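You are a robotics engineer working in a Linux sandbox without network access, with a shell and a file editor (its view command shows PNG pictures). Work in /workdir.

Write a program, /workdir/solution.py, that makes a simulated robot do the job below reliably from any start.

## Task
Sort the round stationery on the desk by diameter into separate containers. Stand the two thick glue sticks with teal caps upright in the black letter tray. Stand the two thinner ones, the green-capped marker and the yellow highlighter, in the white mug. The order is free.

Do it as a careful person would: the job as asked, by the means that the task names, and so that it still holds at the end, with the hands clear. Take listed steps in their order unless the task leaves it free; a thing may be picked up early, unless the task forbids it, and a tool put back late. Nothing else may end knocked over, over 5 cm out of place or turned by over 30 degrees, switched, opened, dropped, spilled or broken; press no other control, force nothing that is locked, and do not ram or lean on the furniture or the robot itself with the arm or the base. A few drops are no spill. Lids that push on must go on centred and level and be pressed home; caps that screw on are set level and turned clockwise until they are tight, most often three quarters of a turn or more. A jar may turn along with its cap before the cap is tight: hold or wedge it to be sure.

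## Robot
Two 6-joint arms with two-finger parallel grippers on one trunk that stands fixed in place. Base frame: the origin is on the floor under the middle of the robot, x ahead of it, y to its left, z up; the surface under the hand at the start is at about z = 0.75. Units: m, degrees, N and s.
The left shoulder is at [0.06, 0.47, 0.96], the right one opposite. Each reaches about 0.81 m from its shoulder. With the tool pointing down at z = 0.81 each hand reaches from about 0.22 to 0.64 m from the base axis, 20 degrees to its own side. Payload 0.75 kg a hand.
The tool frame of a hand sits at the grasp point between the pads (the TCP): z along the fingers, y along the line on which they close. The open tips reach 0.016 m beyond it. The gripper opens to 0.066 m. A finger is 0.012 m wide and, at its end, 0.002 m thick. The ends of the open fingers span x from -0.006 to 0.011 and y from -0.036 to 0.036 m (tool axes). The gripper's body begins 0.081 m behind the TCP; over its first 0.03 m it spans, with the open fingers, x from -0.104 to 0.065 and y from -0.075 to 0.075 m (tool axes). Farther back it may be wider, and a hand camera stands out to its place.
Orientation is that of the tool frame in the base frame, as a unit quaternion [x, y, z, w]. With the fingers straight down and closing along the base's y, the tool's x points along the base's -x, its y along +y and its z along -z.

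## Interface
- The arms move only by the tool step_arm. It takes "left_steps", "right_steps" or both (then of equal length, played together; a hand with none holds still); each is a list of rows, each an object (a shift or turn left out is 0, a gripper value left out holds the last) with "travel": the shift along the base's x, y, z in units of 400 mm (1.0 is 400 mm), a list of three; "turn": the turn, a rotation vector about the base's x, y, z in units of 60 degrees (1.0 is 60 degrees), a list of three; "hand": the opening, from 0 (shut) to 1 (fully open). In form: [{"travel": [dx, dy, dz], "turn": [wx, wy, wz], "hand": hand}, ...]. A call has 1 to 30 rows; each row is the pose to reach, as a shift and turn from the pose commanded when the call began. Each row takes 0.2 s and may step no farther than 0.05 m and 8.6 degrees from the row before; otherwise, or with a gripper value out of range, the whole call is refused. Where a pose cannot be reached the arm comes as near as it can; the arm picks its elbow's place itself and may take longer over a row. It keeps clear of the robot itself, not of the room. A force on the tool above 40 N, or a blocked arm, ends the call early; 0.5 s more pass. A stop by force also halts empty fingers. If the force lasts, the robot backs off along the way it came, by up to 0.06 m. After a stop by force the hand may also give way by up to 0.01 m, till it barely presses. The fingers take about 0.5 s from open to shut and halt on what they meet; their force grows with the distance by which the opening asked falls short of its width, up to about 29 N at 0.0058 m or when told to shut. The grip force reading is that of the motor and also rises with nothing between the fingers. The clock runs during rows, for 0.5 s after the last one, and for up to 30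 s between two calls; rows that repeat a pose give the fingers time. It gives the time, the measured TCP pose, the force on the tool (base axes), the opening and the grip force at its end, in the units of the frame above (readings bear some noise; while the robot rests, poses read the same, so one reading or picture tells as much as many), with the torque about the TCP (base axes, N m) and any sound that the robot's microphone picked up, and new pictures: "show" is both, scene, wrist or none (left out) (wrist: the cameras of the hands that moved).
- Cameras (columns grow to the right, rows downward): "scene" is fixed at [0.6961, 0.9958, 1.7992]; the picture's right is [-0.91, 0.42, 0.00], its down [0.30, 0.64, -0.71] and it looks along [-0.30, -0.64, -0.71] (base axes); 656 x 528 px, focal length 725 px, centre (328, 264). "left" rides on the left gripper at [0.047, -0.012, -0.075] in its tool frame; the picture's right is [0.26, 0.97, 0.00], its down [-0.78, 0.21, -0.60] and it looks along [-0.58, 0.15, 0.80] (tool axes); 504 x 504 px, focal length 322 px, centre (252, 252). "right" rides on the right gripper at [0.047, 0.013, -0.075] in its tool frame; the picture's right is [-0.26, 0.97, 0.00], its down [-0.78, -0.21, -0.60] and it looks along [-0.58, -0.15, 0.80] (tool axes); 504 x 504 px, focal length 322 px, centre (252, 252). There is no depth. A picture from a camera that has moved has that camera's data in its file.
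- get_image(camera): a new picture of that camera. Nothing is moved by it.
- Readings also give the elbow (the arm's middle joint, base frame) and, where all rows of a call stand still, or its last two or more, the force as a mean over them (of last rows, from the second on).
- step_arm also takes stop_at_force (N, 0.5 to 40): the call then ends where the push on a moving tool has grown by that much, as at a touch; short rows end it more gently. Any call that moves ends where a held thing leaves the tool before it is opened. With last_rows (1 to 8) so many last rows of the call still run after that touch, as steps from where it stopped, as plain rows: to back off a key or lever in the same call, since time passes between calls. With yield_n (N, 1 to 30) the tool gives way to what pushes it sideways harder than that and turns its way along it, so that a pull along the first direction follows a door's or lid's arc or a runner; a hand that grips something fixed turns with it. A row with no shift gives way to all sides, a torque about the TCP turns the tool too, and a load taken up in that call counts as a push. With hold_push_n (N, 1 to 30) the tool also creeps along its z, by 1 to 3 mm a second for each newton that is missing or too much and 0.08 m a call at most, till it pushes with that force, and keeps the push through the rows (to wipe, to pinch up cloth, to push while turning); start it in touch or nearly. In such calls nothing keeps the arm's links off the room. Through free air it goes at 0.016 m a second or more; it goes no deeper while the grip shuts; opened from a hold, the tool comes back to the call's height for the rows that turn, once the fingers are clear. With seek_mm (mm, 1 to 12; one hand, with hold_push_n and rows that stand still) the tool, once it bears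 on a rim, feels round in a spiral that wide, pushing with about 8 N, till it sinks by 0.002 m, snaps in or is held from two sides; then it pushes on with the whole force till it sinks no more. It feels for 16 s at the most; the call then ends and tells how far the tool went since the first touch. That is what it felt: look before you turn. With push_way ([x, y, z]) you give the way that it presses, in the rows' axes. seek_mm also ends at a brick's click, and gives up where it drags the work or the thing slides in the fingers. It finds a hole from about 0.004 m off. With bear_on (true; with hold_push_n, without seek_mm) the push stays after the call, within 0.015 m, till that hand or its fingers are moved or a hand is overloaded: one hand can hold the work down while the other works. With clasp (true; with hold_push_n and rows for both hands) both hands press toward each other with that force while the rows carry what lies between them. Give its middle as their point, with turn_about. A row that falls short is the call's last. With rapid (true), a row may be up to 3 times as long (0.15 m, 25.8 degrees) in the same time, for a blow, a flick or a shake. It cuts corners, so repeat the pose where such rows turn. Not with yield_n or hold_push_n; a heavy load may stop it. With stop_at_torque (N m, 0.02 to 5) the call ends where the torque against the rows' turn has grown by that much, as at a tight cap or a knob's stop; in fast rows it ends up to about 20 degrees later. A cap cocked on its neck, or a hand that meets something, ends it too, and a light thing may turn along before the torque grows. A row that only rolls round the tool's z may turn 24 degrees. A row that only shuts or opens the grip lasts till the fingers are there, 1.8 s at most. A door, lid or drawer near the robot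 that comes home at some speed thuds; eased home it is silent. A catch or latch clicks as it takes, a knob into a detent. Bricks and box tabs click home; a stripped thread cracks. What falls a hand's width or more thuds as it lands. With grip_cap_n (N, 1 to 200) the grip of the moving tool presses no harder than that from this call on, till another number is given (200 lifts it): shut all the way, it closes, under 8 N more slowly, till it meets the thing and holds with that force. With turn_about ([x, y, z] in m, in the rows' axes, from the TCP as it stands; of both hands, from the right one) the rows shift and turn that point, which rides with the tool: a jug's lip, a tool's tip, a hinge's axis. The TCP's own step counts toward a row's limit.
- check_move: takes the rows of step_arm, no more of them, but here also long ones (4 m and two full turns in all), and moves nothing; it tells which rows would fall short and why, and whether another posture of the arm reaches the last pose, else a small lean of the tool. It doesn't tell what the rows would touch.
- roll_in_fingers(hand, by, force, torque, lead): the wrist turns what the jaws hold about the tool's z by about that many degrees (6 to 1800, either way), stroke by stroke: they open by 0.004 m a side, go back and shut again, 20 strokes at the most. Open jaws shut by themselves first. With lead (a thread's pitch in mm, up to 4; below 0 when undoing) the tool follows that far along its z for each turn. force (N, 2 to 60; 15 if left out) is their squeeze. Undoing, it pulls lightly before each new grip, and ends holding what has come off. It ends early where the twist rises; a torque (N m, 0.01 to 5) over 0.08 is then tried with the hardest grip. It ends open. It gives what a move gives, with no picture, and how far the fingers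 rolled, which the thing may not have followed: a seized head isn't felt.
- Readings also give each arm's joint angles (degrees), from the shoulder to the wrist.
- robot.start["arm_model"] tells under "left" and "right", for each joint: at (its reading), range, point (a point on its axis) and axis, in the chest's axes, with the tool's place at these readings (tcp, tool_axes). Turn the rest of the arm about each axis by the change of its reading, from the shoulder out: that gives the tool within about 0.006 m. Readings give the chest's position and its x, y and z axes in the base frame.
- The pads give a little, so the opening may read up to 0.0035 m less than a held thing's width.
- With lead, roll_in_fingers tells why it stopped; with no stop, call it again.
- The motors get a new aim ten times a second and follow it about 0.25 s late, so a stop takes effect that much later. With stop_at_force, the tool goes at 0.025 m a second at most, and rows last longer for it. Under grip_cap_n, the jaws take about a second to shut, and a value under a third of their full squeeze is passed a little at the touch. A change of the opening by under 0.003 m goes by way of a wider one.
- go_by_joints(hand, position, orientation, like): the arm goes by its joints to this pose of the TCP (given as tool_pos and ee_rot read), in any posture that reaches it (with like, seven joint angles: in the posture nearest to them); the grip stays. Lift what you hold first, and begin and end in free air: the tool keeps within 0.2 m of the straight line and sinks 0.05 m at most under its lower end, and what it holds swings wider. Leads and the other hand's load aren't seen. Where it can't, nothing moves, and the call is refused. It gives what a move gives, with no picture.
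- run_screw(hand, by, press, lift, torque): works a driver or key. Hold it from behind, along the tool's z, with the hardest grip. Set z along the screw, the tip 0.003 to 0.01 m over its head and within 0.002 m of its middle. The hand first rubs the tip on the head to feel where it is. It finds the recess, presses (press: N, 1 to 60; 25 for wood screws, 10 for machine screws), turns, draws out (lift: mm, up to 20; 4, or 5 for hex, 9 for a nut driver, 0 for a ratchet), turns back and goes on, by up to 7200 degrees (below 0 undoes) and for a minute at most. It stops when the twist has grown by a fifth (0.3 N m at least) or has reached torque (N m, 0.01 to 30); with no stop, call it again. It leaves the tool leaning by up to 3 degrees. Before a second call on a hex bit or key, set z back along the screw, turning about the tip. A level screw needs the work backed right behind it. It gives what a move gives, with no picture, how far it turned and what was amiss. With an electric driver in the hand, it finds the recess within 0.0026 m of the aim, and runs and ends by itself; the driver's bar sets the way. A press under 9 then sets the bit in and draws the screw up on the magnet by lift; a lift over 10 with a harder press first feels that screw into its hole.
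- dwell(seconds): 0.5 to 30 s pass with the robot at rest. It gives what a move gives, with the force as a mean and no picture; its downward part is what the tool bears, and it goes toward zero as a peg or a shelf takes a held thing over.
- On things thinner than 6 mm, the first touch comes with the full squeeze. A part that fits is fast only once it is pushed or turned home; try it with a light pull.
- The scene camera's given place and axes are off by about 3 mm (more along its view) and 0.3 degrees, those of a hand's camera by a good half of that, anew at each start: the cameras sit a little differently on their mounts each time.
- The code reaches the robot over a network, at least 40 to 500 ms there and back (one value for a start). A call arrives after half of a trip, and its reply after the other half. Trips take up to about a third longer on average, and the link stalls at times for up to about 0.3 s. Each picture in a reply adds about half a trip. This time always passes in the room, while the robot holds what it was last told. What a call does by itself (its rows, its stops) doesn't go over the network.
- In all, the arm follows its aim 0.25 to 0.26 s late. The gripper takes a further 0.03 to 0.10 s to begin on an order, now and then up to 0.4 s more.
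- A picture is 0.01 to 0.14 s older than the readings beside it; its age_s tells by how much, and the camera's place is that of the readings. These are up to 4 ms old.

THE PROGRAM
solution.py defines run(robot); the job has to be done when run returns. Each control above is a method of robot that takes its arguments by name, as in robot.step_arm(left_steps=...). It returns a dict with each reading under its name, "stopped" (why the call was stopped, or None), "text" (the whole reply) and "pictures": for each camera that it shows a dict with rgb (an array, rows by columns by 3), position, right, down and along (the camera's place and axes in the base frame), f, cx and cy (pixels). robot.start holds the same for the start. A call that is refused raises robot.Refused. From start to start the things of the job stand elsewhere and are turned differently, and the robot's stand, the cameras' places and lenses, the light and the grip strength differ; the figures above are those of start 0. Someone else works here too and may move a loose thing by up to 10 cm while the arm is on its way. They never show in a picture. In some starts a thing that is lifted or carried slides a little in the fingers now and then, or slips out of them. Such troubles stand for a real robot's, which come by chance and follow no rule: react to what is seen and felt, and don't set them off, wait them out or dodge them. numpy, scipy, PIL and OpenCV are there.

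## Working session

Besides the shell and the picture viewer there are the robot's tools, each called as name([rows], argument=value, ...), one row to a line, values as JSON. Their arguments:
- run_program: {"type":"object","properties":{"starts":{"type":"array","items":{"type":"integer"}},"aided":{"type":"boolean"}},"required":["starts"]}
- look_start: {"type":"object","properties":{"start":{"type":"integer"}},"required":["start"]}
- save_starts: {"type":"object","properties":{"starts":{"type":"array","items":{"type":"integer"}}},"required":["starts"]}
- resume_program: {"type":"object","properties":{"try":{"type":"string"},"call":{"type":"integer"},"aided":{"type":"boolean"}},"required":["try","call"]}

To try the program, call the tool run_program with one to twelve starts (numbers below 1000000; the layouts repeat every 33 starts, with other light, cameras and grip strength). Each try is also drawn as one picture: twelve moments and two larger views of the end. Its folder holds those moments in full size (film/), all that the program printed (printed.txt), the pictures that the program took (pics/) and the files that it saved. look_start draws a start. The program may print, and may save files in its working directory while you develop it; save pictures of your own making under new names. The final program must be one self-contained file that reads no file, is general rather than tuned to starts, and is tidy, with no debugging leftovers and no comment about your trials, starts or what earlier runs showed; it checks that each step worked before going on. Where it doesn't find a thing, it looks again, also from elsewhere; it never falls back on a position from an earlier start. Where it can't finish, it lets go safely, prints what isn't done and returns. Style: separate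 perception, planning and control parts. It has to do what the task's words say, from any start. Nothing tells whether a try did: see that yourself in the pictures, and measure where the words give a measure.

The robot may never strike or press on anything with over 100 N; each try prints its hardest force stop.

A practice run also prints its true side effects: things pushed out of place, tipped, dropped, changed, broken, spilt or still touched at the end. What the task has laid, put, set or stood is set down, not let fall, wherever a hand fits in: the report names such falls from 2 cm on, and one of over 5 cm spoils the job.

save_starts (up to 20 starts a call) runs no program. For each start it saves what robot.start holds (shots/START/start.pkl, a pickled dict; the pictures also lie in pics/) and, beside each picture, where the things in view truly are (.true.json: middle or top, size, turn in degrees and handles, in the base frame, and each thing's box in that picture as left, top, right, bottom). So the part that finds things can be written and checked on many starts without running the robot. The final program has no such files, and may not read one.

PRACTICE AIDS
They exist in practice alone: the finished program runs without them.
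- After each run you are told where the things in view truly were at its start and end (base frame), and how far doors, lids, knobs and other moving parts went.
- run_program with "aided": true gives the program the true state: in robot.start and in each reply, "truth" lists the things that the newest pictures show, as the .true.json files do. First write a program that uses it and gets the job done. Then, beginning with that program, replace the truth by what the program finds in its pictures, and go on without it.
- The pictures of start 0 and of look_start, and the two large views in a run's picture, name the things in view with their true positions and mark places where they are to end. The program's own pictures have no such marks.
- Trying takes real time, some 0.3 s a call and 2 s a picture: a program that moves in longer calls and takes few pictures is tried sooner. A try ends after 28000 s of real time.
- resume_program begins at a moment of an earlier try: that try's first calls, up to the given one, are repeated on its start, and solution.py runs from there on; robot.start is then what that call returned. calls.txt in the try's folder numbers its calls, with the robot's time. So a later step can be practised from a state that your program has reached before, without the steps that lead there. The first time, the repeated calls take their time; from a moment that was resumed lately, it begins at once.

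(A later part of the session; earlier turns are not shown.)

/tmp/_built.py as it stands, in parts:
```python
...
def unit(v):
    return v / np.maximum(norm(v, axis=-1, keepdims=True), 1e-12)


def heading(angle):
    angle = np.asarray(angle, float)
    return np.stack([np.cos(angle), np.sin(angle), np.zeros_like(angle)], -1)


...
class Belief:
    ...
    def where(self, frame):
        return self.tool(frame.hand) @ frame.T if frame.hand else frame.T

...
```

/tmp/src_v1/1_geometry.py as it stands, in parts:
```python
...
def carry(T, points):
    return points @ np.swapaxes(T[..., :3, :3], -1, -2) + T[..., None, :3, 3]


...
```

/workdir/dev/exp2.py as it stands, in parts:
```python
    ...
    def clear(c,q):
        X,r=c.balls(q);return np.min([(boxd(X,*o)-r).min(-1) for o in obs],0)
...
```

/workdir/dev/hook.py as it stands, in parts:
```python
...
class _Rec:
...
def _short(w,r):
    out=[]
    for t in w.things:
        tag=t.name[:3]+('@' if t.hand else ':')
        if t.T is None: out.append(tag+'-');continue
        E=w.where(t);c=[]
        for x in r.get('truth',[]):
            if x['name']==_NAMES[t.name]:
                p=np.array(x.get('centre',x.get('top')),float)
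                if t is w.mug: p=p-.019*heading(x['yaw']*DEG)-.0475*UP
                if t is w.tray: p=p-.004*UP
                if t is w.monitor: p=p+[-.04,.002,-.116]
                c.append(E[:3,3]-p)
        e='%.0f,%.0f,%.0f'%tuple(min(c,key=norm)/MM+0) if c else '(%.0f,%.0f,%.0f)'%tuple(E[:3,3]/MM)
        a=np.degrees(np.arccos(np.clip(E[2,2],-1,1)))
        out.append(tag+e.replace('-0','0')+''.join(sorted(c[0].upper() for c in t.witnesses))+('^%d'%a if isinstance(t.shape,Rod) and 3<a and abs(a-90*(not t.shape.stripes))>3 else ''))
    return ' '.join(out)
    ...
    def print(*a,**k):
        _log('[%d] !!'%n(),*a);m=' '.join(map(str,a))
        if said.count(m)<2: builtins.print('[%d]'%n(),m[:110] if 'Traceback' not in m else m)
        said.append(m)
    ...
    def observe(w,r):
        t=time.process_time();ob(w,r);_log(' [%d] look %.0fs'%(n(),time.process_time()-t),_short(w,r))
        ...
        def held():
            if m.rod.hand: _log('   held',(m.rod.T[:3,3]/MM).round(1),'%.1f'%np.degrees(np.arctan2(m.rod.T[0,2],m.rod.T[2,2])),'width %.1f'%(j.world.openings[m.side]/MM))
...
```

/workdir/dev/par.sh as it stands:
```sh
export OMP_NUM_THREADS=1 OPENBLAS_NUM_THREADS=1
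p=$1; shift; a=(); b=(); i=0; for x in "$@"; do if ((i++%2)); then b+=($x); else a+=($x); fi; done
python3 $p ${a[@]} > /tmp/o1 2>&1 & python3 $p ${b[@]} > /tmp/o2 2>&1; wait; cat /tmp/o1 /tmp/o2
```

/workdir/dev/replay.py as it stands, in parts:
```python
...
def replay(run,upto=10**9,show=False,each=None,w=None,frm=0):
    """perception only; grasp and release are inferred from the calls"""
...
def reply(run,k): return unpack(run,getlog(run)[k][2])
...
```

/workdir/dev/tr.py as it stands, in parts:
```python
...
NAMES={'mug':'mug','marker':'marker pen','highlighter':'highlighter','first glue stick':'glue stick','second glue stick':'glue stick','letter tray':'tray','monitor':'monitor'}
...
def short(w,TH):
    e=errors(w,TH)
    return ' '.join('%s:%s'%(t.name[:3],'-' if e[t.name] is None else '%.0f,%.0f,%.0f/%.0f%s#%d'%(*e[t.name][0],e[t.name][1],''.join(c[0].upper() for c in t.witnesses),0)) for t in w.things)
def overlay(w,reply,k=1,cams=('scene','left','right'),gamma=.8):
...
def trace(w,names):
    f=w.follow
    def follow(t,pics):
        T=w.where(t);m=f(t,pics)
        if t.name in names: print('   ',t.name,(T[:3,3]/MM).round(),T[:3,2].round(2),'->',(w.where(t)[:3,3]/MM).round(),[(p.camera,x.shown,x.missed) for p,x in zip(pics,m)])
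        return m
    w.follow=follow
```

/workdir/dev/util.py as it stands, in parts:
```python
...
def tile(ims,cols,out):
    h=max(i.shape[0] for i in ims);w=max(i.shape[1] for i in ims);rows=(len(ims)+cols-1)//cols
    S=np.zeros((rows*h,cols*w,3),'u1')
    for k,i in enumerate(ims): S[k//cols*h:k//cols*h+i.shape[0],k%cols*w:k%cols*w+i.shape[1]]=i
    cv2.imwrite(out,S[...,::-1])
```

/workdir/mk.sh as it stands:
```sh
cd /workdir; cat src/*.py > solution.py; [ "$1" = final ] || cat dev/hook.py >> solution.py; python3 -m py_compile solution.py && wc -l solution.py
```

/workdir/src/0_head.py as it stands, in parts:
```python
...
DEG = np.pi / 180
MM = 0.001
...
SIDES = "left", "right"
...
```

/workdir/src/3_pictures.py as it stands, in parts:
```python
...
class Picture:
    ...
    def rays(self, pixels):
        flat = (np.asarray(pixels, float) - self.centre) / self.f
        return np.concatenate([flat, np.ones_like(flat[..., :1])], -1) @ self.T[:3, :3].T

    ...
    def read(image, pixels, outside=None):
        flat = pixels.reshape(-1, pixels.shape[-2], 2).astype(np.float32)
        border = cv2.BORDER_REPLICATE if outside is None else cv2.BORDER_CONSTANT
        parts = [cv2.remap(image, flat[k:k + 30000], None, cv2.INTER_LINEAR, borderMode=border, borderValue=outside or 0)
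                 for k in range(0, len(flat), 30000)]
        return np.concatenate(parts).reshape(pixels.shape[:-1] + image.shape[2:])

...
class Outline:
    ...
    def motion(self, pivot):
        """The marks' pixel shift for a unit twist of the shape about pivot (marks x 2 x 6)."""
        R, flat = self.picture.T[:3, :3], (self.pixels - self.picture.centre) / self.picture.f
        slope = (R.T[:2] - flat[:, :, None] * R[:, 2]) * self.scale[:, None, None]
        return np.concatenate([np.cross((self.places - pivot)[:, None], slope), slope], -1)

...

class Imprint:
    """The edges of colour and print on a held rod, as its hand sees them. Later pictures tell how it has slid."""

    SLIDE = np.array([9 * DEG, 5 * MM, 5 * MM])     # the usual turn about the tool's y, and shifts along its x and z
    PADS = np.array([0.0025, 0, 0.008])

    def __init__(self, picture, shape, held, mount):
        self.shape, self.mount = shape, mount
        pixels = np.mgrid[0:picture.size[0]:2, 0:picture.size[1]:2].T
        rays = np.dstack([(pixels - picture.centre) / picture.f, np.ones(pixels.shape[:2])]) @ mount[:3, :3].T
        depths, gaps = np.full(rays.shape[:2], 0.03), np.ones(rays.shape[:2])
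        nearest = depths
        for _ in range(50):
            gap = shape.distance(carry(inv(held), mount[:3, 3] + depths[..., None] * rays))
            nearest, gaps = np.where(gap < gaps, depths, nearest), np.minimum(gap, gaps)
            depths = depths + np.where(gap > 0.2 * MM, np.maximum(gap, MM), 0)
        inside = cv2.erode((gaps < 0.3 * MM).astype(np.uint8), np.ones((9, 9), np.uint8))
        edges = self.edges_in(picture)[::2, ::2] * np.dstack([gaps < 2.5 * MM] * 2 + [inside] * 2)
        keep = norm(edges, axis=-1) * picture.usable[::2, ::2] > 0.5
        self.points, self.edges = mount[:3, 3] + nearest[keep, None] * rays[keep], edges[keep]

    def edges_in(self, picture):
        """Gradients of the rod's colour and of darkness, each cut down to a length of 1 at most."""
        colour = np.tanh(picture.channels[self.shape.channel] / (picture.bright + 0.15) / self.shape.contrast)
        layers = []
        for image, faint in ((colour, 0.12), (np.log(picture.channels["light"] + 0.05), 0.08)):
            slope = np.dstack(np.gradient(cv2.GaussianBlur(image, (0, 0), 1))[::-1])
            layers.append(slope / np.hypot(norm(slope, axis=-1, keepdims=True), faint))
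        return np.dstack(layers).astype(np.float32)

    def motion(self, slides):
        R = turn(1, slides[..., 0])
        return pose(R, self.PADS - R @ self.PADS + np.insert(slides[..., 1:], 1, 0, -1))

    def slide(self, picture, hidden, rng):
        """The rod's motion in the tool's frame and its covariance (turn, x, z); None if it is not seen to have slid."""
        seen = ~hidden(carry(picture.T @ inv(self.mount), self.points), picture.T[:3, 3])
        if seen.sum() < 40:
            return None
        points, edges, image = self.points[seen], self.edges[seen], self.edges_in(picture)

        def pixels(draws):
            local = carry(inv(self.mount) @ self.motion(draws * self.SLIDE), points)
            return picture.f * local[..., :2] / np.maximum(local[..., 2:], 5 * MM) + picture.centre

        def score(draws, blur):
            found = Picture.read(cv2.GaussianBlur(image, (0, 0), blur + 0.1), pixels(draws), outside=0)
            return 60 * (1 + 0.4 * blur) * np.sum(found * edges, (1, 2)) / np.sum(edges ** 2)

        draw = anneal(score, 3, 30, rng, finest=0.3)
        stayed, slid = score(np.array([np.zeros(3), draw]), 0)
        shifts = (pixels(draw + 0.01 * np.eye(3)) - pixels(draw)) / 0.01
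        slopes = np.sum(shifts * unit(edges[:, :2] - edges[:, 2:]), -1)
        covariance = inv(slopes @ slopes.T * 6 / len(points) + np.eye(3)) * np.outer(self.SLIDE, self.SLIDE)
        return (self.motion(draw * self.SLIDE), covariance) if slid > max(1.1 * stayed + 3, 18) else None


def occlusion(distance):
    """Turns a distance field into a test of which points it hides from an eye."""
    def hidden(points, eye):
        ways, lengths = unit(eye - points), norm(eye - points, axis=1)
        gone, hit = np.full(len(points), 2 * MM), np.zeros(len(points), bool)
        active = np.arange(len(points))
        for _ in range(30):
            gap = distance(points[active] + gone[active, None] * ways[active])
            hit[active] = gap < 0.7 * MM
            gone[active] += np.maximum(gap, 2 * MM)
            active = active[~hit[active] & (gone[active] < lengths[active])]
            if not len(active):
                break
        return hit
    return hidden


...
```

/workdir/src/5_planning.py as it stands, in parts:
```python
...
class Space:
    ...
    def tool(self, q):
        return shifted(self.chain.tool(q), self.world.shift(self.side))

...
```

run_program(starts=[1,2,3,7], aided=true)

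```text
start 1: the program ran to its end; ended at 233 s after 103 calls; force stops 0; side effects: none; picture: runs/012_start1/film.png
truly, at the start (base frame, m): glue stick middle [0.44, -0.004, 0.798], turned 168.0 degrees; tray top [0.417, 0.328, 0.754], turned -90.0 degrees; glue stick middle [0.42, 0.078, 0.798], turned -20.0 degrees; marker pen middle [0.325, -0.175, 0.759], turned 83.0 degrees; mug middle [0.493, -0.11, 0.797], turned 132.0 degrees; highlighter middle [0.508, -0.303, 0.758], turned 84.0 degrees; right monitor power key middle [0.599, -0.217, 0.866], slid to -0.0 (shut 0.0, open 0.002); right monitor brighter key middle [0.625, -0.218, 0.867], slid to -0.0 (shut 0.0, open 0.002); right monitor dimmer key middle [0.647, -0.219, 0.868], slid to -0.0 (shut 0.0, open 0.002); letter tray middle [0.417, 0.328, 0.782], turned -90.0 degrees; right monitor cord middle [0.647, -0.44, 0.796]
truly, at the end (base frame, m): glue stick middle [0.418, 0.328, 0.802], turned 153.0 degrees; tray top [0.417, 0.328, 0.754], turned -90.0 degrees; glue stick middle [0.489, 0.358, 0.802], turned -65.0 degrees; marker pen middle [0.484, -0.13, 0.825], turned 1.0 degrees; mug middle [0.479, -0.113, 0.797], turned 135.0 degrees; highlighter middle [0.498, -0.136, 0.815], turned 109.0 degrees; right monitor power key middle [0.599, -0.217, 0.866], slid to -0.0 (shut 0.0, open 0.002); letter tray middle [0.417, 0.328, 0.782], turned -90.0 degrees
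truly, parts that move: right monitor power key slides from 0 (shut) to 2 (open) mm: -0 at the start, -0 to -0 on the way, -0 at the end; right monitor brighter key slides from 0 (shut) to 2 (open) mm: -0 at the start, -0 to -0 on the way, -0 at the end; right monitor dimmer key slides from 0 (shut) to 2 (open) mm: -0 at the start, -0 to -0 on the way, -0 at the end; right monitor tilt joint turns from -5 (shut) to 22 (open) degrees: 0 at the start, 0 to 0 on the way, 0 at the end; right monitor screen turns from 0 (shut) to 12 (open) degrees: 1.6 at the start, 1.6 to 1.6 on the way, 1.6 at the end; right mouse left button slides from 0 (shut) to 1 (open) mm: -0 at the start, -0 to -0 on the way, -0 at the end; right mouse right button slides from 0 (shut) to 1 (open) mm: -0 at the start, -0 to -0 on the way, -0 at the end
[92] SLID -9.4deg [-2.9  0.   7.3]
[103] Done: the glue sticks stand in the letter tray and the pens in the mug.

start 2: the program ran to its end; ended at 321 s after 132 calls; force stops 0; side effects: none; picture: runs/012_start2/film.png
truly, at the start (base frame, m): glue stick middle [0.3, 0.028, 0.798], turned -166.0 degrees; tray top [0.344, 0.312, 0.754], turned -9.0 degrees; glue stick middle [0.41, 0.002, 0.798], turned -115.0 degrees; marker pen middle [0.251, -0.028, 0.759], turned 99.0 degrees; mug middle [0.302, -0.177, 0.797], turned -100.0 degrees; highlighter middle [0.249, -0.342, 0.758], turned -106.0 degrees; right monitor power key middle [0.549, -0.217, 0.866], slid to -0.0 (shut 0.0, open 0.002); right monitor brighter key middle [0.575, -0.218, 0.867], slid to -0.0 (shut 0.0, open 0.002); right monitor dimmer key middle [0.597, -0.219, 0.868], slid to -0.0 (shut 0.0, open 0.002); letter tray middle [0.344, 0.312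, 0.782], turned -9.0 degrees
truly, at the end (base frame, m): glue stick middle [0.385, 0.376, 0.802], turned -147.0 degrees; tray top [0.344, 0.312, 0.754], turned -9.0 degrees; glue stick middle [0.345, 0.311, 0.802], turned -145.0 degrees; marker pen middle [0.319, -0.148, 0.824], turned 100.0 degrees; mug middle [0.302, -0.177, 0.797], turned -100.0 degrees; highlighter middle [0.285, -0.156, 0.817], turned 125.0 degrees; right monitor power key middle [0.549, -0.217, 0.866], slid to -0.0 (shut 0.0, open 0.002); right monitor brighter key middle [0.575, -0.218, 0.867], slid to -0.0 (shut 0.0, open 0.002); right monitor dimmer key middle [0.597, -0.219, 0.868], slid to -0.0 (shut 0.0, open 0.002); letter tray middle [0.344, 0.312, 0.782], turned -9.0 degrees
truly, parts that move: right monitor power key slides from 0 (shut) to 2 (open) mm: -0 at the start, -0 to -0 on the way, -0 at the end; right monitor brighter key slides from 0 (shut) to 2 (open) mm: -0 at the start, -0 to -0 on the way, -0 at the end; right monitor dimmer key slides from 0 (shut) to 2 (open) mm: -0 at the start, -0 to -0 on the way, -0 at the end; right monitor screen turns from 0 (shut) to 12 (open) degrees: 1.6 at the start, 1.6 to 1.6 on the way, 1.6 at the end; right mouse left button slides from 0 (shut) to 1 (open) mm: -0 at the start, -0 to -0 on the way, -0 at the end; right mouse right button slides from 0 (shut) to 1 (open) mm: -0 at the start, -0 to -0 on the way, -0 at the end; stapler arm turns from 0 (shut) to 9 (open) degrees: -0 at the start, -0 to -0 on the way, -0 at the end; right monitor height slide slides from 0 (shut) to 100 (open) mm: 46.7 at the start, 46.7 to 46.7 on the way, 46.7 at the end
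[18] SLID -3.7deg [ 2.3  0.  -0.1]
[57] the highlighter is not where it was
[73] the highlighter slipped out of the hand
[94] SLID 3.1deg [-0.9  0.   1. ]
[116] SLID 5.8deg [ 1.5  0.  -1. ]
[132] Done: the glue sticks stand in the letter tray and the pens in the mug.

start 3: the program ran to its end; ended at 251 s after 104 calls; force stops 0; side effects: none; picture: runs/012_start3/film.png
truly, at the start (base frame, m): glue stick middle [0.38, 0.075, 0.798], turned 164.0 degrees; tray top [0.409, 0.42, 0.754], turned 95.0 degrees; glue stick middle [0.451, -0.015, 0.798], turned 43.0 degrees; marker pen middle [0.336, -0.073, 0.759], turned 144.0 degrees; mug middle [0.503, -0.163, 0.797], turned -148.0 degrees; highlighter middle [0.478, -0.375, 0.758], turned 86.0 degrees; right monitor power key middle [0.599, -0.217, 0.866], slid to -0.0 (shut 0.0, open 0.002); right monitor brighter key middle [0.625, -0.218, 0.867], slid to -0.0 (shut 0.0, open 0.002); right monitor dimmer key middle [0.647, -0.219, 0.868], slid to -0.0 (shut 0.0, open 0.002)
truly, at the end (base frame, m): glue stick middle [0.345, 0.382, 0.802], turned -156.0 degrees; tray top [0.409, 0.42, 0.754], turned 95.0 degrees; glue stick middle [0.41, 0.42, 0.802], turned 136.0 degrees; marker pen middle [0.505, -0.16, 0.824], turned 2.0 degrees; mug middle [0.503, -0.163, 0.797], turned -147.0 degrees; highlighter middle [0.527, -0.161, 0.815], turned -70.0 degrees; right monitor power key middle [0.599, -0.217, 0.866], slid to -0.0 (shut 0.0, open 0.002); letter tray middle [0.409, 0.42, 0.782], turned 95.0 degrees
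truly, parts that move: right monitor power key slides from 0 (shut) to 2 (open) mm: -0 at the start, -0 to -0 on the way, -0 at the end; right monitor brighter key slides from 0 (shut) to 2 (open) mm: -0 at the start, -0 to -0 on the way, -0 at the end; right monitor dimmer key slides from 0 (shut) to 2 (open) mm: -0 at the start, -0 to -0 on the way, -0 at the end; right monitor screen turns from 0 (shut) to 12 (open) degrees: 1.6 at the start, 1.6 to 1.6 on the way, 1.6 at the end; folder cover turns from 0 (shut) to 180 (open) degrees: 180 at the start, 180 to 180 on the way, 180 at the end; right monitor tilt joint turns from -5 (shut) to 22 (open) degrees: 0 at the start, 0 to 0 on the way, 0 at the end; right monitor height slide slides from 0 (shut) to 100 (open) mm: 46.7 at the start, 46.7 to 46.7 on the way, 46.7 at the end; right mouse left button slides from 0 (shut) to 1 (open) mm: -0 at the start, -0 to -0 on the way, -0 at the end
[18] SLID -0.7deg [3.  0.  6.1]
[104] Done: the glue sticks stand in the letter tray and the pens in the mug.

start 7: the program ran to its end; ended at 314 s after 129 calls; force stops 0; side effects: none; picture: runs/012_start7/film.png
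truly, at the start (base frame, m): glue stick middle [0.37, 0.114, 0.798], turned 120.0 degrees; tray top [0.453, 0.383, 0.754], turned 180.0 degrees; glue stick middle [0.547, -0.058, 0.798], turned 71.0 degrees; marker pen middle [0.384, -0.165, 0.759], turned -99.0 degrees; mug middle [0.53, 0.045, 0.797], turned 107.0 degrees; highlighter middle [0.338, -0.357, 0.758], turned -141.0 degrees; right monitor power key middle [0.599, -0.217, 0.866], slid to -0.0 (shut 0.0, open 0.002); right monitor brighter key middle [0.625, -0.218, 0.867], slid to -0.0 (shut 0.0, open 0.002); right monitor dimmer key middle [0.647, -0.219, 0.868], slid to -0.0 (shut 0.0, open 0.002); letter tray middle [0.453, 0.383, 0.782], turned 180.0 degrees
truly, at the end (base frame, m): glue stick middle [0.423, 0.313, 0.802], turned 165.0 degrees; tray top [0.453, 0.383, 0.754], turned 180.0 degrees; glue stick middle [0.453, 0.386, 0.802], turned 178.0 degrees; marker pen middle [0.551, 0.028, 0.822], turned 41.0 degrees; mug middle [0.53, 0.045, 0.797], turned 107.0 degrees; highlighter middle [0.539, 0.043, 0.816], turned -143.0 degrees
truly, parts that move: right monitor power key slides from 0 (shut) to 2 (open) mm: -0 at the start, -0 to -0 on the way, -0 at the end; right monitor brighter key slides from 0 (shut) to 2 (open) mm: -0 at the start, -0 to -0 on the way, -0 at the end; right monitor dimmer key slides from 0 (shut) to 2 (open) mm: -0 at the start, -0 to -0 on the way, -0 at the end; right monitor screen turns from 0 (shut) to 12 (open) degrees: 1.6 at the start, 1.6 to 1.6 on the way, 1.6 at the end; right monitor tilt joint turns from -5 (shut) to 22 (open) degrees: 0 at the start, 0 to 0 on the way, 0 at the end; right monitor height slide slides from 0 (shut) to 100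 (open) mm: 46.7 at the start, 46.7 to 46.7 on the way, 46.7 at the end; right mouse right button slides from 0 (shut) to 1 (open) mm: -0 at the start, -0 to -0 on the way, -0 at the end; right mouse left button slides from 0 (shut) to 1 (open) mm: -0 at the start, -0 to -0 on the way, -0 at the end
[129] Done: the glue sticks stand in the letter tray and the pens in the mug.
```

View /workdir/runs/012_start1/film.png

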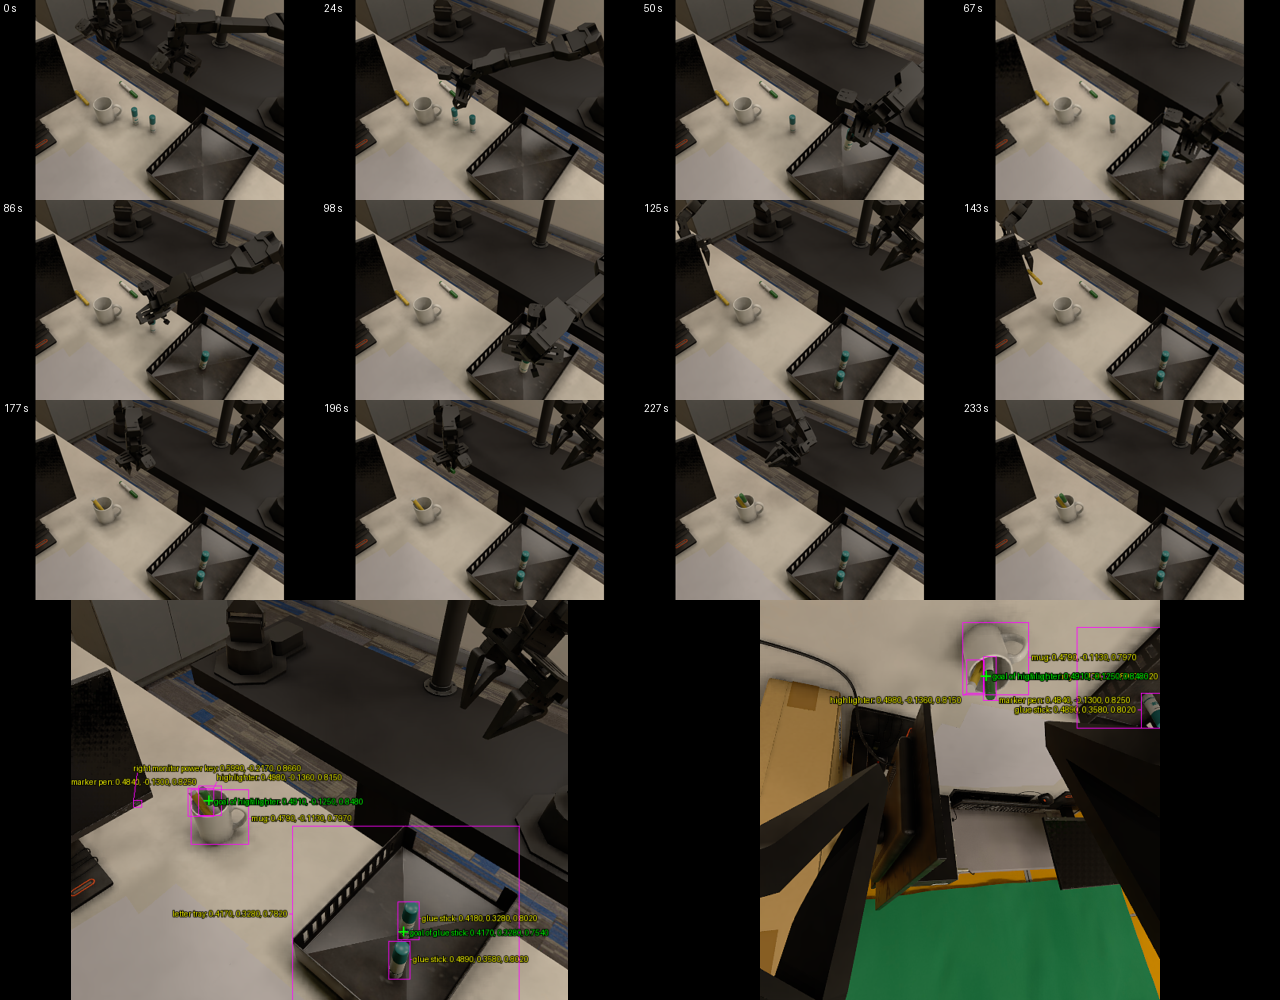

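```bash
cd /workdir; tail -48 runs/012_start1/trace.txt | cut -c1-170
```

```text
 [47] glide x2 miss [-0.1  1.2  0.5] 0.3deg
 [48] look 1s mug:-4,-2,1RS mar:-4,-3,0S hig:-2,-3,0RS fir:-2,-3,1 sec@-3,-2,1L let:(417,325,750)RS mon:0,0,0RS
 [49] glide x1 miss [ 0.3 -0.3 -1.8] 0.6deg
 [50] look 2s mug:-4,-2,1RS mar:-4,-3,0S hig:-2,-3,0RS fir:-2,-3,1 sec@-3,-2,0 let:(417,325,750)RS mon:0,0,0RS
   held [13.7  0.3 29.8] -158.7 width 23.8
 [52] glide x1 miss [ 0.5 -0.6 -0.8] 0.4deg
 [53] look 1s mug:-4,-2,0RS mar:-4,-3,0S hig:-2,-3,0RS fir:-2,-2,1L sec:-2,-3,1L let:-1,-2,0LRS mon:0,0,0RS
[56] PICK highlighter right cost 5.4 tilt 23 q [ -1  20  97  25  63 -96] route 1 open 39 at [ 502 -346  767] in highlighter 
 [58] look 1s mug:-4,-1,0LRS mar:-4,-3,0S hig:-2,-2,0LRS fir:-2,-2,1S sec:-2,-2,1LS let:-1,-2,0LRS mon:0,0,0RS
 [59] glide x1 miss [ 0.6 -1.2 -0.9] 0.4deg
 [60] look 1s mug:-4,-1,0LRS mar:-5,-3,0S hig:-2,-2,0LRS fir:-2,-2,1S sec:-2,-2,1LS let:-1,-2,0LS mon:0,0,0S
 [61] glide x1 miss [-1.1  0.6 -0.4] 0.2deg
 [62] look 0s mug:-4,-1,0LS mar:-5,-3,0S hig:-2,-2,0LRS fir:-2,-2,1S sec:-2,-2,1LS let:-2,-2,0LS mon:0,0,0S
 [64] look 1s mug:-4,-1,0LS mar:-4,-3,0S hig@-2,-2,0LRS fir:-2,-2,1S sec:-2,-2,1LS let:-1,-2,0LS mon:0,0,0S
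 [65] glide x1 miss [ 1.  -0.3  3.2] 0.6deg
 [66] look 1s mug:-4,-1,0LS mar:-4,-3,0S hig@-2,-2,0RS fir:-2,-2,1S sec:-2,-2,1LS let:-1,-2,0LS mon:0,0,0S
[66] SET highlighter right cost 2.8 tilt -57 q [ 54  32  76 -61  63 -85] route 3 open 27 at [ 510 -113  861] in mug 
   held [-32.8   0.5  24.2] -67.3 width 14.7
 [70] look 1s mug:-4,-1,0LRS mar:-4,-3,0S hig@-3,-3,0RS^169 fir:-2,-2,1S sec:-2,-2,1LS let:-1,-2,0LS mon:0,0,0RS
 [71] glide x1 miss [ 0.4  0.2 -1.3] 0.1deg
 [72] look 1s mug:-4,-1,0LS mar:-4,-3,0 hig@-2,-3,0RS^169 fir:-1,-2,1S sec:-2,-2,1LS let:-1,-2,0LS mon:0,0,0S
 [73] glide x1 miss [ 0.3 -0.3  0. ] 0.2deg
 [74] look 1s mug:-4,-1,1RS mar:-4,-3,0 hig@-2,-3,0R^170 fir:-1,-2,1S sec:-2,-2,1LS let:-1,-2,0LS mon:0,0,0S
   held [-32.5   0.6  24.1] -67.2 width 14.7
 [76] glide x1 miss [-0.8  0.6  4.1] 0.7deg
 [77] look 1s mug:-4,0,1LRS mar:-4,-2,0S hig:-2,0,1LRS^155 fir:-2,-1,1S sec:-2,-1,1LS let:-1,-1,0LS mon:0,2,0S
[78] PICK marker right cost 3.7 tilt -7 q [ 55  26  81  -3  80 -27] route 1 open 40 at [ 327 -130  767] in marker 
 [80] look 0s mug:-4,0,1LS mar:-4,-1,0RS hig:-2,0,1LS^155 fir:-2,-1,1S sec:-2,-1,1LS let:-1,-1,0LRS mon:0,2,0S
 [82] glide x2 miss [ 0.7  0.2 -0. ] 0.4deg
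 [83] look 0s mug:-4,0,1LS mar:-4,-1,0RS hig:-2,0,1LS^155 fir:-2,-1,1S sec:-2,-1,1LS let:-1,-1,0LS mon:0,2,0S
 [84] glide x1 miss [-0.1  0.3  0.2] 0.5deg
 [85] look 0s mug:-4,0,1LS mar:-4,-1,0R hig:-2,0,1LS^155 fir:-2,-1,1S sec:-2,-1,1LS let:-1,-1,0LS mon:0,2,0S
 [87] look 1s mug:-4,0,1LS mar@-4,-2,0R hig:-2,0,1LS^155 fir:-2,-1,1S sec:-2,-1,1LS let:-1,-1,0LS mon:0,2,0S
 [88] glide x1 miss [0.1 0.2 2.7] 0.7deg
 [89] look 1s mug:-4,0,1LS mar@-4,-1,0R hig:-2,0,1LS^155 fir:-2,-1,1S sec:-2,-1,1LS let:-1,-1,0LS mon:0,2,0S
[89] SET marker right cost 3.1 tilt 93 q [ 64  31  97 -99  83 130] route 2 open 28 at [ 469 -130  872] in mug 
   held [45.8  0.3 12.8] -96.9 width 19.3
[92] !! SLID -9.4deg [-2.9  0.   7.3]
 [92] look 1s mug:-4,0,1LS mar@11,-4,6R^19 hig:-2,0,1LS^155 fir:-2,-1,1S sec:-2,-1,1LS let:-1,-1,0LS mon:0,2,0S
 [94] glide x2 miss [ 0.8 -0.2  0.6] 0.3deg
 [95] look 2s mug:-4,0,0LRS mar@11,-4,1^9 hig:-2,-1,0LS^156 fir:-2,-1,1S sec:-2,-1,1LS let:-1,-1,0LS mon:0,1,0RS
 [96] glide x1 miss [-0.1 -0.5  0.7] 0.3deg
 [97] look 1s mug:2,1,0LS mar@11,-5,1^10 hig:6,0,0L^156 fir:-2,-1,1S sec:-2,-1,1LS let:-1,-1,0LS mon:0,1,0RS
   held [41.8  0.4 26.5] -106.2 width 17.1
 [99] glide x1 miss [ 0.6 -1.1  3.4] 0.5deg
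 [100] look 0s mug:1,0,1LS mar:-3,0,1LS^13 hig:0,-2,1S^155 fir:-2,-1,1S sec:-3,-1,1LS let:-1,-1,0LS mon:0,0,0RS
 [103] look 1s mug:1,1,1LRS mar:-2,0,1LRS^13 hig:0,-2,2RS^155 fir:-2,-1,1S sec:-3,-1,1LS let:-1,-1,0LRS mon:0,0,0RS
[103] !! Done: the glue sticks stand in the letter tray and the pens in the mug.
```

```bash
cd /workdir/dev; export OMP_NUM_THREADS=1; cat > t_held4.py <<'E'
from replay import *
from replay import _short
ims=[];run=sys.argv[1];ks=[int(x) for x in sys.argv[2:]]
def each(w,k,r):
    if k in ks:
        w.observe(r);side=next(s for s in SIDES if w.held(s));rod=w.held(side)
        im=overlay(w,r,1,(side,))[0];ims.append(im)
        t=next((t for t in r['truth'] if t['name']==NAMES[rod.name]),None)
        print(k,t,(rod.T[:3,3]/MM).round(1),np.degrees(np.arctan2(rod.T[0,2],rod.T[2,2])).round(1),'true centre in hand',t and (carry(inv(w.tool(side)),np.array([t['centre']]))/MM).round(1),'sd',np.sqrt(np.diag(w.P)[rod.slot])/np.repeat([DEG,MM],3))
replay(run,max(ks),each=each)
tile(ims,3,'a.png')
E
python3 t_held4.py 012_start1 87 89 92
```

```text
87 {'name': 'marker pen', 'centre': [0.324, -0.175, 0.759], 'size': [0.135, 0.02, 0.018], 'yaw': 84.0, 'tilt': 0, 'foot_top_z': [0.75, 0.768]} [45.8  0.3 12.8] -96.9 true centre in hand [[43.6 -3.3 12.9]] sd [0.06 0.93 0.49 0.64 0.6  1.15]
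89 {'name': 'marker pen', 'centre': [0.324, -0.175, 0.911], 'size': [0.135, 0.02, 0.018], 'yaw': 83.0, 'tilt': 1, 'foot_top_z': [0.901, 0.921]} [45.8  0.3 12.8] -96.9 true centre in hand [[44.2 -3.5 12.9]] sd [0.06 0.93 0.49 0.64 0.6  1.15]
92 {'name': 'marker pen', 'centre': [0.461, -0.125, 0.969], 'size': [0.135, 0.02, 0.018], 'yaw': 176.0, 'tilt': 101, 'foot_top_z': [0.9, 1.038]} [41.8  0.4 26.1] -105.5 true centre in hand [[46.7  0.9 14.4]] sd [0.15 2.17 0.52 1.02 0.58 2.34]
```

View /workdir/dev/a.png

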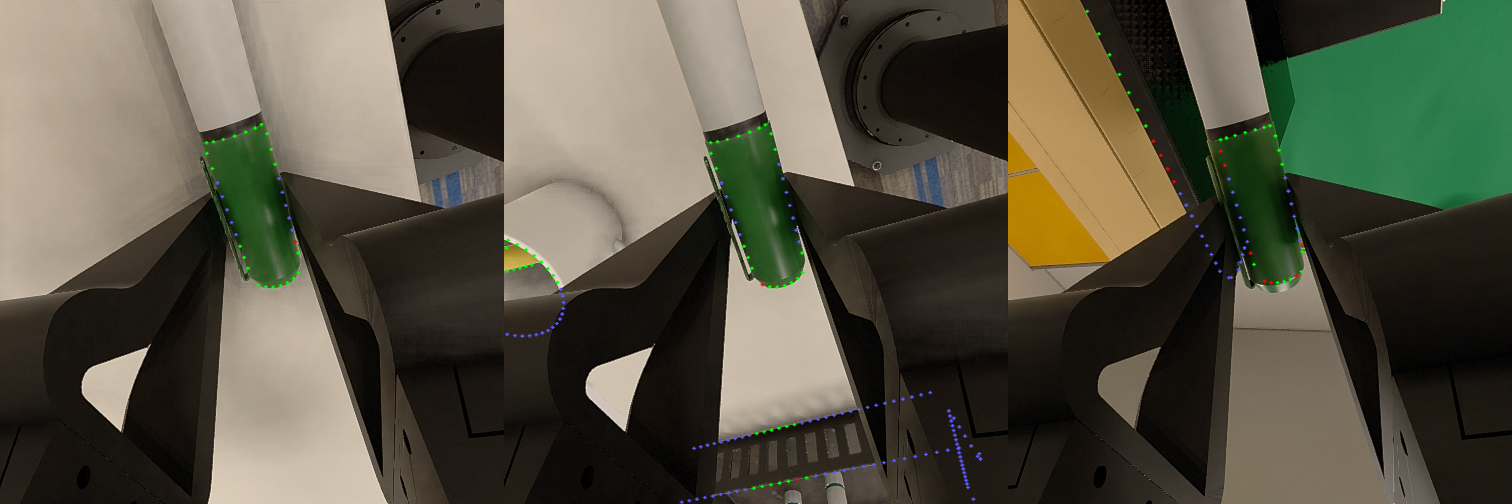

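```bash
cd /workdir; python3 - <<'E'
import sys;sys.path.insert(0,'dev')
open('dev/ed.py','w').write('''def sub(p,*pairs):
    s=open(p).read()
    for a,b in pairs:
        assert s.count(a)==1,(p,a,s.count(a))
        s=s.replace(a,b)
    open(p,'w').write(s)
''')
from ed import sub
s=open('src/3_pictures.py').read()
a=s.index("        inside = cv2.erode((gaps");b=s.index("    def motion(self, slides):")
s=s[:a]+'''        edges = self.edges_in(picture)[::2, ::2]
        keep = (gaps < 2.5 * MM) & (norm(edges, axis=-1) * picture.usable[::2, ::2] > 0.5)
        self.points, self.edges = mount[:3, 3] + nearest[keep, None] * rays[keep], edges[keep]

    def edges_in(self, picture):
        """Steps in the rod's colour, and in brightness either way (at twice their angle), each 1 at most."""
        def steps(image, faint):
            down, right = np.gradient(cv2.GaussianBlur(image, (0, 0), 1))
            return (right + 1j * down) / np.hypot(np.hypot(right, down), faint)

        colour = steps(np.tanh(picture.channels[self.shape.channel] / (picture.bright + 0.15) / self.shape.contrast), 0.15)
        light = steps(np.log(picture.channels["light"] + 0.05), 0.04) ** 2
        return np.dstack([colour.real, colour.imag, light.real, light.imag]).astype(np.float32)

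'''+s[b:]
open('src/3_pictures.py','w').write(s)
sub('src/3_pictures.py',('''        slopes = np.sum(shifts * unit(edges[:, :2] - edges[:, 2:]), -1)
''','''        across = heading(np.arctan2(edges[:, 3], edges[:, 2]) / 2)[:, :2]
        slopes = np.sum(shifts * across, -1) * norm(edges[:, 2:], axis=1)
'''))
E
cat > dev/t_imp.py <<'E'
from replay import *
import _built
src=open(_built.__file__).read();a=src.index('class Imprint:');b=src.index('def occlusion')
exec(src[a:b].replace("        return (self.motion(draw","        self.report = draw * self.SLIDE, stayed, slid, np.sqrt(np.diag(covariance))\n        return (self.motion(draw"),_built.__dict__)
Imprint=_built.Imprint;sl=Imprint.slide;out=[]
def slide(s,p,h,rng):
    s.report=np.zeros(3),0,0,np.zeros(3);r=sl(s,p,h,rng);d,a,b,sd=s.report
    out.append('%.0f/%.0f'%(a,b)+(' %s%s sd%.1f'%('SLID' if r else '',(d/[DEG,MM,MM]).round(1),sd[0]/DEG) if r or abs(d/[DEG,MM,MM]).max()>2 else ''));return r
Imprint.slide=slide
for a in sys.argv[1:]:
    run,n=(a+':999').split(':')[:2];first=[None]
    def each(w,k,r):
        rod=next((t for t in w.things if t.hand),None)
        if not rod: return
        fresh=rod.imprint is None;out.clear();w.observe(r)
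        if rod.T is None: return
        c=[np.array(t['centre']) for t in r.get('truth',[]) if t['name']==NAMES[rod.name]]
        e=min([w.where(rod)[:3,3]-x for x in c],key=norm) if c else None
        if fresh: print('\n',run[-6:],rod.name[:3],end=' ');first[0]=e
        print('[%d]'%k,*out,'' if e is None or first[0] is None or norm(e-first[0])<.003 or norm(e)>.04 else 'E%s'%((e-first[0])/MM).round().astype(int),end=' ')
        w.observe=lambda r:delattr(w,'observe')
    replay(run,int(n),each=each)
print()
E
cd dev; bash par.sh t_imp.py 012_start1 012_start2 012_start3 012_start7 010_start3:120 010_start7:125
```

```text
 start1 fir [17]  [19] 50/50  [21] 46/46  [25] 46/46  [28] 46/46  
 start1 sec [41]  [43] 56/56  [45] 42/42  [48] 39/39  [50] 38/38  
 start1 hig [64]  [66] 49/49  [70] 33/33  [72] 33/33  [74] 32/32  
 start1 mar [87]  [89] 51/51  [92] 23/27 [-5.4  0.  -1.5] sd1.8  [95] 24/28 [-6.1  0.2 -2.2] sd1.8  [97] 19/21 [-2.3 -1.2 -0.1] sd1.7  
 start3 fir [14]  [16] 49/49  [18] 13/36 SLID[-0.6  2.7  7.4] sd0.6  [21] 48/48  [24] 46/46  
 start3 sec [38]  [40] 50/50  [42] 45/45  [46] 44/44  [49] 46/46  
 start3 hig [63]  [65] 47/47  [70] 35/35  [73] 36/36  [76] 35/35  
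 start3 mar [89]  [91] 45/45  [94] 36/36 E[-1  4  3] [96] 41/41 E[1 3 3] [98] 40/40 E[0 3 1] 
 start3 fir [17]  [19] 39/50 SLID[0.1 0.5 1.5] sd0.7  [23] 47/47  [26] 46/46  
 start3 sec [40]  [42] 27/37 SLID[-0.   0.2  1.2] sd0.6  [46] 41/41  [48] 41/41  
 start3 hig [81]  [85] 20/38 SLID[ 3.9 -0.4  0.9] sd0.7 E[ 1 -3  1] [89] 53/53 E[ 1 -4  0] [92] 46/46 E[ 1 -4 -1] 
 start3 mar [107]  [110] 40/40 E[ 1 -2  4] [114] 44/44 E[ 2 -4  4] [116] 45/45 E[ 1 -4  4] 

 start2 fir [14]  [16] 57/57  [18] 22/35 SLID[-3.2  1.7  1.6] sd0.7  [20] 48/48  [23] 48/48  
 start2 sec [36]  [38] 47/47  [40] 44/44  [42] 36/36  [44] 36/36 E[10 11  5] 
 start2 hig [71]  
 start2 hig [89]  [91] 42/42  [94] 18/33 SLID[ 3.5 -1.   1. ] sd0.8  [96] 49/49 E[3 1 0] [98] 47/47 E[3 1 0] 
 start2 mar [111]  [113] 32/40 SLID[ 2.   0.6 -1.5] sd1.2 E[-2 -1  3] [116] 37/39 E[-2 -3  0] [118] 35/38 E[-1 -4  0] [121] 19/28 SLID[20.  -4.5  3.8] sd2.3 E[  2 -14  10] 
 start7 fir [14]  [16] 47/47  [18] 42/42  [20] 45/45  [23] 44/44  
 start7 fir [37]  [39] 56/56  [41] 41/42  [43] 39/39  [45] 40/40  
 start7 sec [58]  [60] 50/50  [62] 45/45  [64] 40/40  [66] 39/39  
 start7 hig [83]  [85] 56/56  [88] 38/38  [92] 37/37  [94] 27/27 [ 4.6 -4.8  6.2] sd3.2  
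 start7 mar [111]  [113] 54/54  [116] 33/33  [120] 35/35  [123] 34/34  
 start7 fir [16]  [18] 44/44  [22] 44/44  [25] 43/43  
 start7 fir [43]  [45] 43/43 E[ 2  2 -2] [47] 46/46  [49] 44/44 E[ 1  2 -3] 
 start7 sec [65]  [67] 40/40  [71] 37/37  [74] 35/35  
 start7 hig [92]  [95] 34/35 [-3.1  0.1 -0.6] sd2.1  [99] 32/33  [102] 31/31  
 start7 mar [115]  [117] 54/54  [120] 52/52  [122] 48/48  
```

```bash
cd /workdir; python3 - <<'E'
import sys;sys.path.insert(0,'dev')
from ed import sub
sub('src/3_pictures.py',('''        if seen.sum() < 40:
''','''        if seen.sum() < 40 + 0.6 * len(seen):
'''),("return 60 * (1 + 0.4 * blur)","return 12 * (1 + 0.4 * blur)"),
("if slid > max(1.1 * stayed + 3, 18) else None","if slid - draw @ draw / 4 > max(stayed + 1.2, 3.5) else None"))
E
sed -i "s/'%.0f\/%.0f'%(a,b)/'%.1f\/%.1f'%(a,b) if b>a+.4 else ''/; s/out.append('%.1f\/%.1f'%(a,b) if b>a+.4 else ''+/out.append(('%.1f\/%.1f'%(a,b) if b>a+.4 else '')+/" dev/t_imp.py; cd dev; bash par.sh t_imp.py 012_start1 012_start2 012_start3 012_start7 010_start3:120 010_start7:125 | grep -E "/|E"; sed -n '/SET second/,/PICK/p' ../runs/012_start2/trace.txt | cut -c1-170; python3 -c "
from replay import *
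print(reply('012_start2',44)['truth'][:3])"
```

```text
 start1 mar [87]  [89]   [92] 4.6/5.4 [-5.2  0.  -1.5] sd1.8  [95] 4.8/5.5 [-5.8  0.2 -2.1] sd1.8  [97] 3.8/4.3  
 start3 fir [14]  [16]   [18] 2.7/7.1 SLID[-1.5  3.1  6. ] sd0.6  [21]   [24]   
 start3 mar [89]  [91]   [94]  E[-1  4  3] [96]  E[1 3 2] [98]  E[0 3 1] 
 start3 fir [17]  [19] 7.7/10.1 SLID[0.1 0.4 1.5] sd0.7  [23]   [26]   
 start3 sec [40]  [42] 5.3/7.3 SLID[-0.   0.2  1.2] sd0.6  [46]   [48]   
 start3 hig [81]  [85] 3.9/7.5 SLID[ 3.8 -0.4  0.9] sd0.7 E[ 1 -3  1] [89]  E[ 1 -4  0] [92]  E[ 1 -4 -1] 
 start3 mar [107]  [110]  E[ 1 -2  4] [114]  E[ 2 -4  4] [116]  E[ 1 -4  4] 
 start2 fir [14]  [16]   [18] 4.3/6.9 SLID[-3.2  1.7  1.5] sd0.7  [20]   [23]   
 start2 hig [89]  [91]   [94] 3.5/6.7 SLID[ 3.4 -1.   1. ] sd0.8  [96]   [98]   
 start2 mar [111]  [113] 6.5/8.0 SLID[ 2.   0.6 -1.5] sd1.2 E[-2 -1  3] [116] 7.4/7.9 E[-3 -4  0] [118] 7.1/7.6 E[-2 -4 -1] [121]  E[-2 -4  0] 
 start7 fir [43]  [45]  E[ 2  2 -2] [47]   [49]  E[ 1  2 -3] 
[38] SET second glue stick left cost 1.8 tilt 15 q [   9    2  108   14   77 -115] route 1 open 44 at [385 366 834] in letter tray 
   held [ 8.9  0.5 31.6] -165.5 width 23.3
 [40] look 1s mug:-2,-13,0LS mar:-2,-11,0S hig:-2,-13,0S fir:-38,-77,-127 sec@0,-9,1L let:(346,301,750)LRS mon:1,-13,0RS
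 [41] glide x1 miss [-1.4  0.8 -0.3] 0.7deg
 [42] look 1s mug:-2,-13,0LS mar:-2,-11,0S hig:-2,-13,0S fir:1,-10,1 sec@1,-10,1L let:(346,301,750)RS mon:1,-13,0RS
 [43] glide x1 miss [ 0.2  0.  -1.9] 0.4deg
 [44] look 1s mug:-2,-13,0LS mar:-2,-11,0S hig:-2,-13,0S fir:1,-10,1 sec@0,-10,2L let:(346,301,750)RS mon:1,-13,0RS
   held [ 9.   0.5 31.5] -165.5 width 23.2
 [46] glide x1 miss [-0.7 -0.1 -1.3] 0.2deg
 [47] look 1s mug:-2,-13,0LS mar:-2,-11,0S hig:-2,-14,0S fir:0,-10,1L sec:0,-10,1L let:(346,301,750)LRS mon:1,-13,0RS
[47] VIEW right [ 247. -356.  778.] True
 [50] look 1s mug:-3,-12,1LRS mar:-3,-11,0RS hig:-3,-12,0RS fir:0,-9,1L sec:0,-9,1L let:(346,302,750)LRS mon:0,-12,0S
[53] PICK highlighter right cost 6.6 tilt 15 q [ 47   2 121  -7  70 157] route 1 open 39 at [ 260 -307  768] in highlighter 
[{'name': 'glue stick', 'centre': [0.385, 0.376, 0.802], 'size': [0.025, 0.024, 0.097], 'yaw': -147.0, 'tilt': 1, 'foot_top_z': [0.754, 0.851]}, {'name': 'glue stick', 'centre': [0.345, 0.311, 0.802], 'size': [0.025, 0.024, 0.097], 'yaw': -145.0, 'tilt': 0, 'foot_top_z': [0.754, 0.851]}, {'name': 'marker pen', 'centre': [0.251, -0.028, 0.759], 'size': [0.135, 0.02, 0.018], 'yaw': 99.0, 'tilt': 0, 'foot_top_z': [0.75, 0.768]}]
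```

```bash
cd /workdir; python3 - <<'E'
import sys;sys.path.insert(0,'dev')
from ed import sub
sub('dev/hook.py',("        e='%.0f,%.0f,%.0f'%tuple(min","        if t in w.sticks and len(c)==1 and norm(c[0])>.03: c=[]\n        e='%.0f,%.0f,%.0f'%tuple(min"))
E
cat > dev/chk.py <<'E'
import sys,re,glob,numpy as np
for d in sorted(sum([glob.glob('/workdir/runs/'+a+'*') for a in sys.argv[1:]],[]),key=lambda d:(d.split('_')[0],int(d.split('start')[-1]))):
    try: L=open(d+'/trace.txt').read().split('\n')
    except: continue
    out=[];last={}
    for l in L:
        m=re.match(r' \[(\d+)\] look (\d+)s (.*)',l)
        if m:
            T=[(a,b,np.array([int(x) for x in c.split(',')]),w) for a,b,c,w in re.findall(r'(\w{3})([:@])(-?\d+,-?\d+,-?\d+)(\S*)',m[3])]
            med=np.median([t[2] for t in T if t[0] not in('mon','let')],0) if T else 0
            cur={a:'%s%s%s%s'%(a,b,','.join('%d'%x for x in e-med),w) for a,b,e,w in T if np.linalg.norm(e-med)>(14 if a in('let','mon') else 6.5)}
            cur.update({a:a+':-' for a in re.findall(r'(\w{3}):-(?: |$)',m[3])})
            new=[v for a,v in cur.items() if a not in last]+['(%s ok)'%a for a in last if a not in cur and last[a]>1]
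            if new and m[1]!='0': out.append('[%s]'%m[1]+' '.join(new))
            last={a:last.get(a,0)+1 for a in cur}
        elif 'LEEWAY' in l or 'SET' in l and 'in monitor' in l: out.append(l[:l.index(' cost')]+(' LEEWAY' if 'LEEWAY' in l else ' RELAY'))
        elif 'glide' in l:
            e=np.array(re.search(r'miss \[(.*)\]',l)[1].split(),float)
            if np.linalg.norm(e[:2])>4.5 or abs(e[2])>11: out.append(l.strip())
    print(d.split('/')[-1],'views',sum('VIEW' in l for l in L),' '.join(out))
E
python3 dev/chk.py 012; bash mk.sh
```

```text
012_start1 views 0 [92]mar@13,-3,5R^19 [100](mar ok)
012_start2 views 3 [29]mug:- (hig ok) [32]hig:- [34](mug ok) [40]fir:-36,-64,-127 [57]hig:-4,-31,-1S [73]hig@12,140,136
012_start3 views 0 
012_start7 views 2 [6] PICK first glue stick right LEEWAY [16] SET first glue stick right RELAY [77]sec:-70,7,-36S^89 [100](sec ok)
1805 solution.py
```

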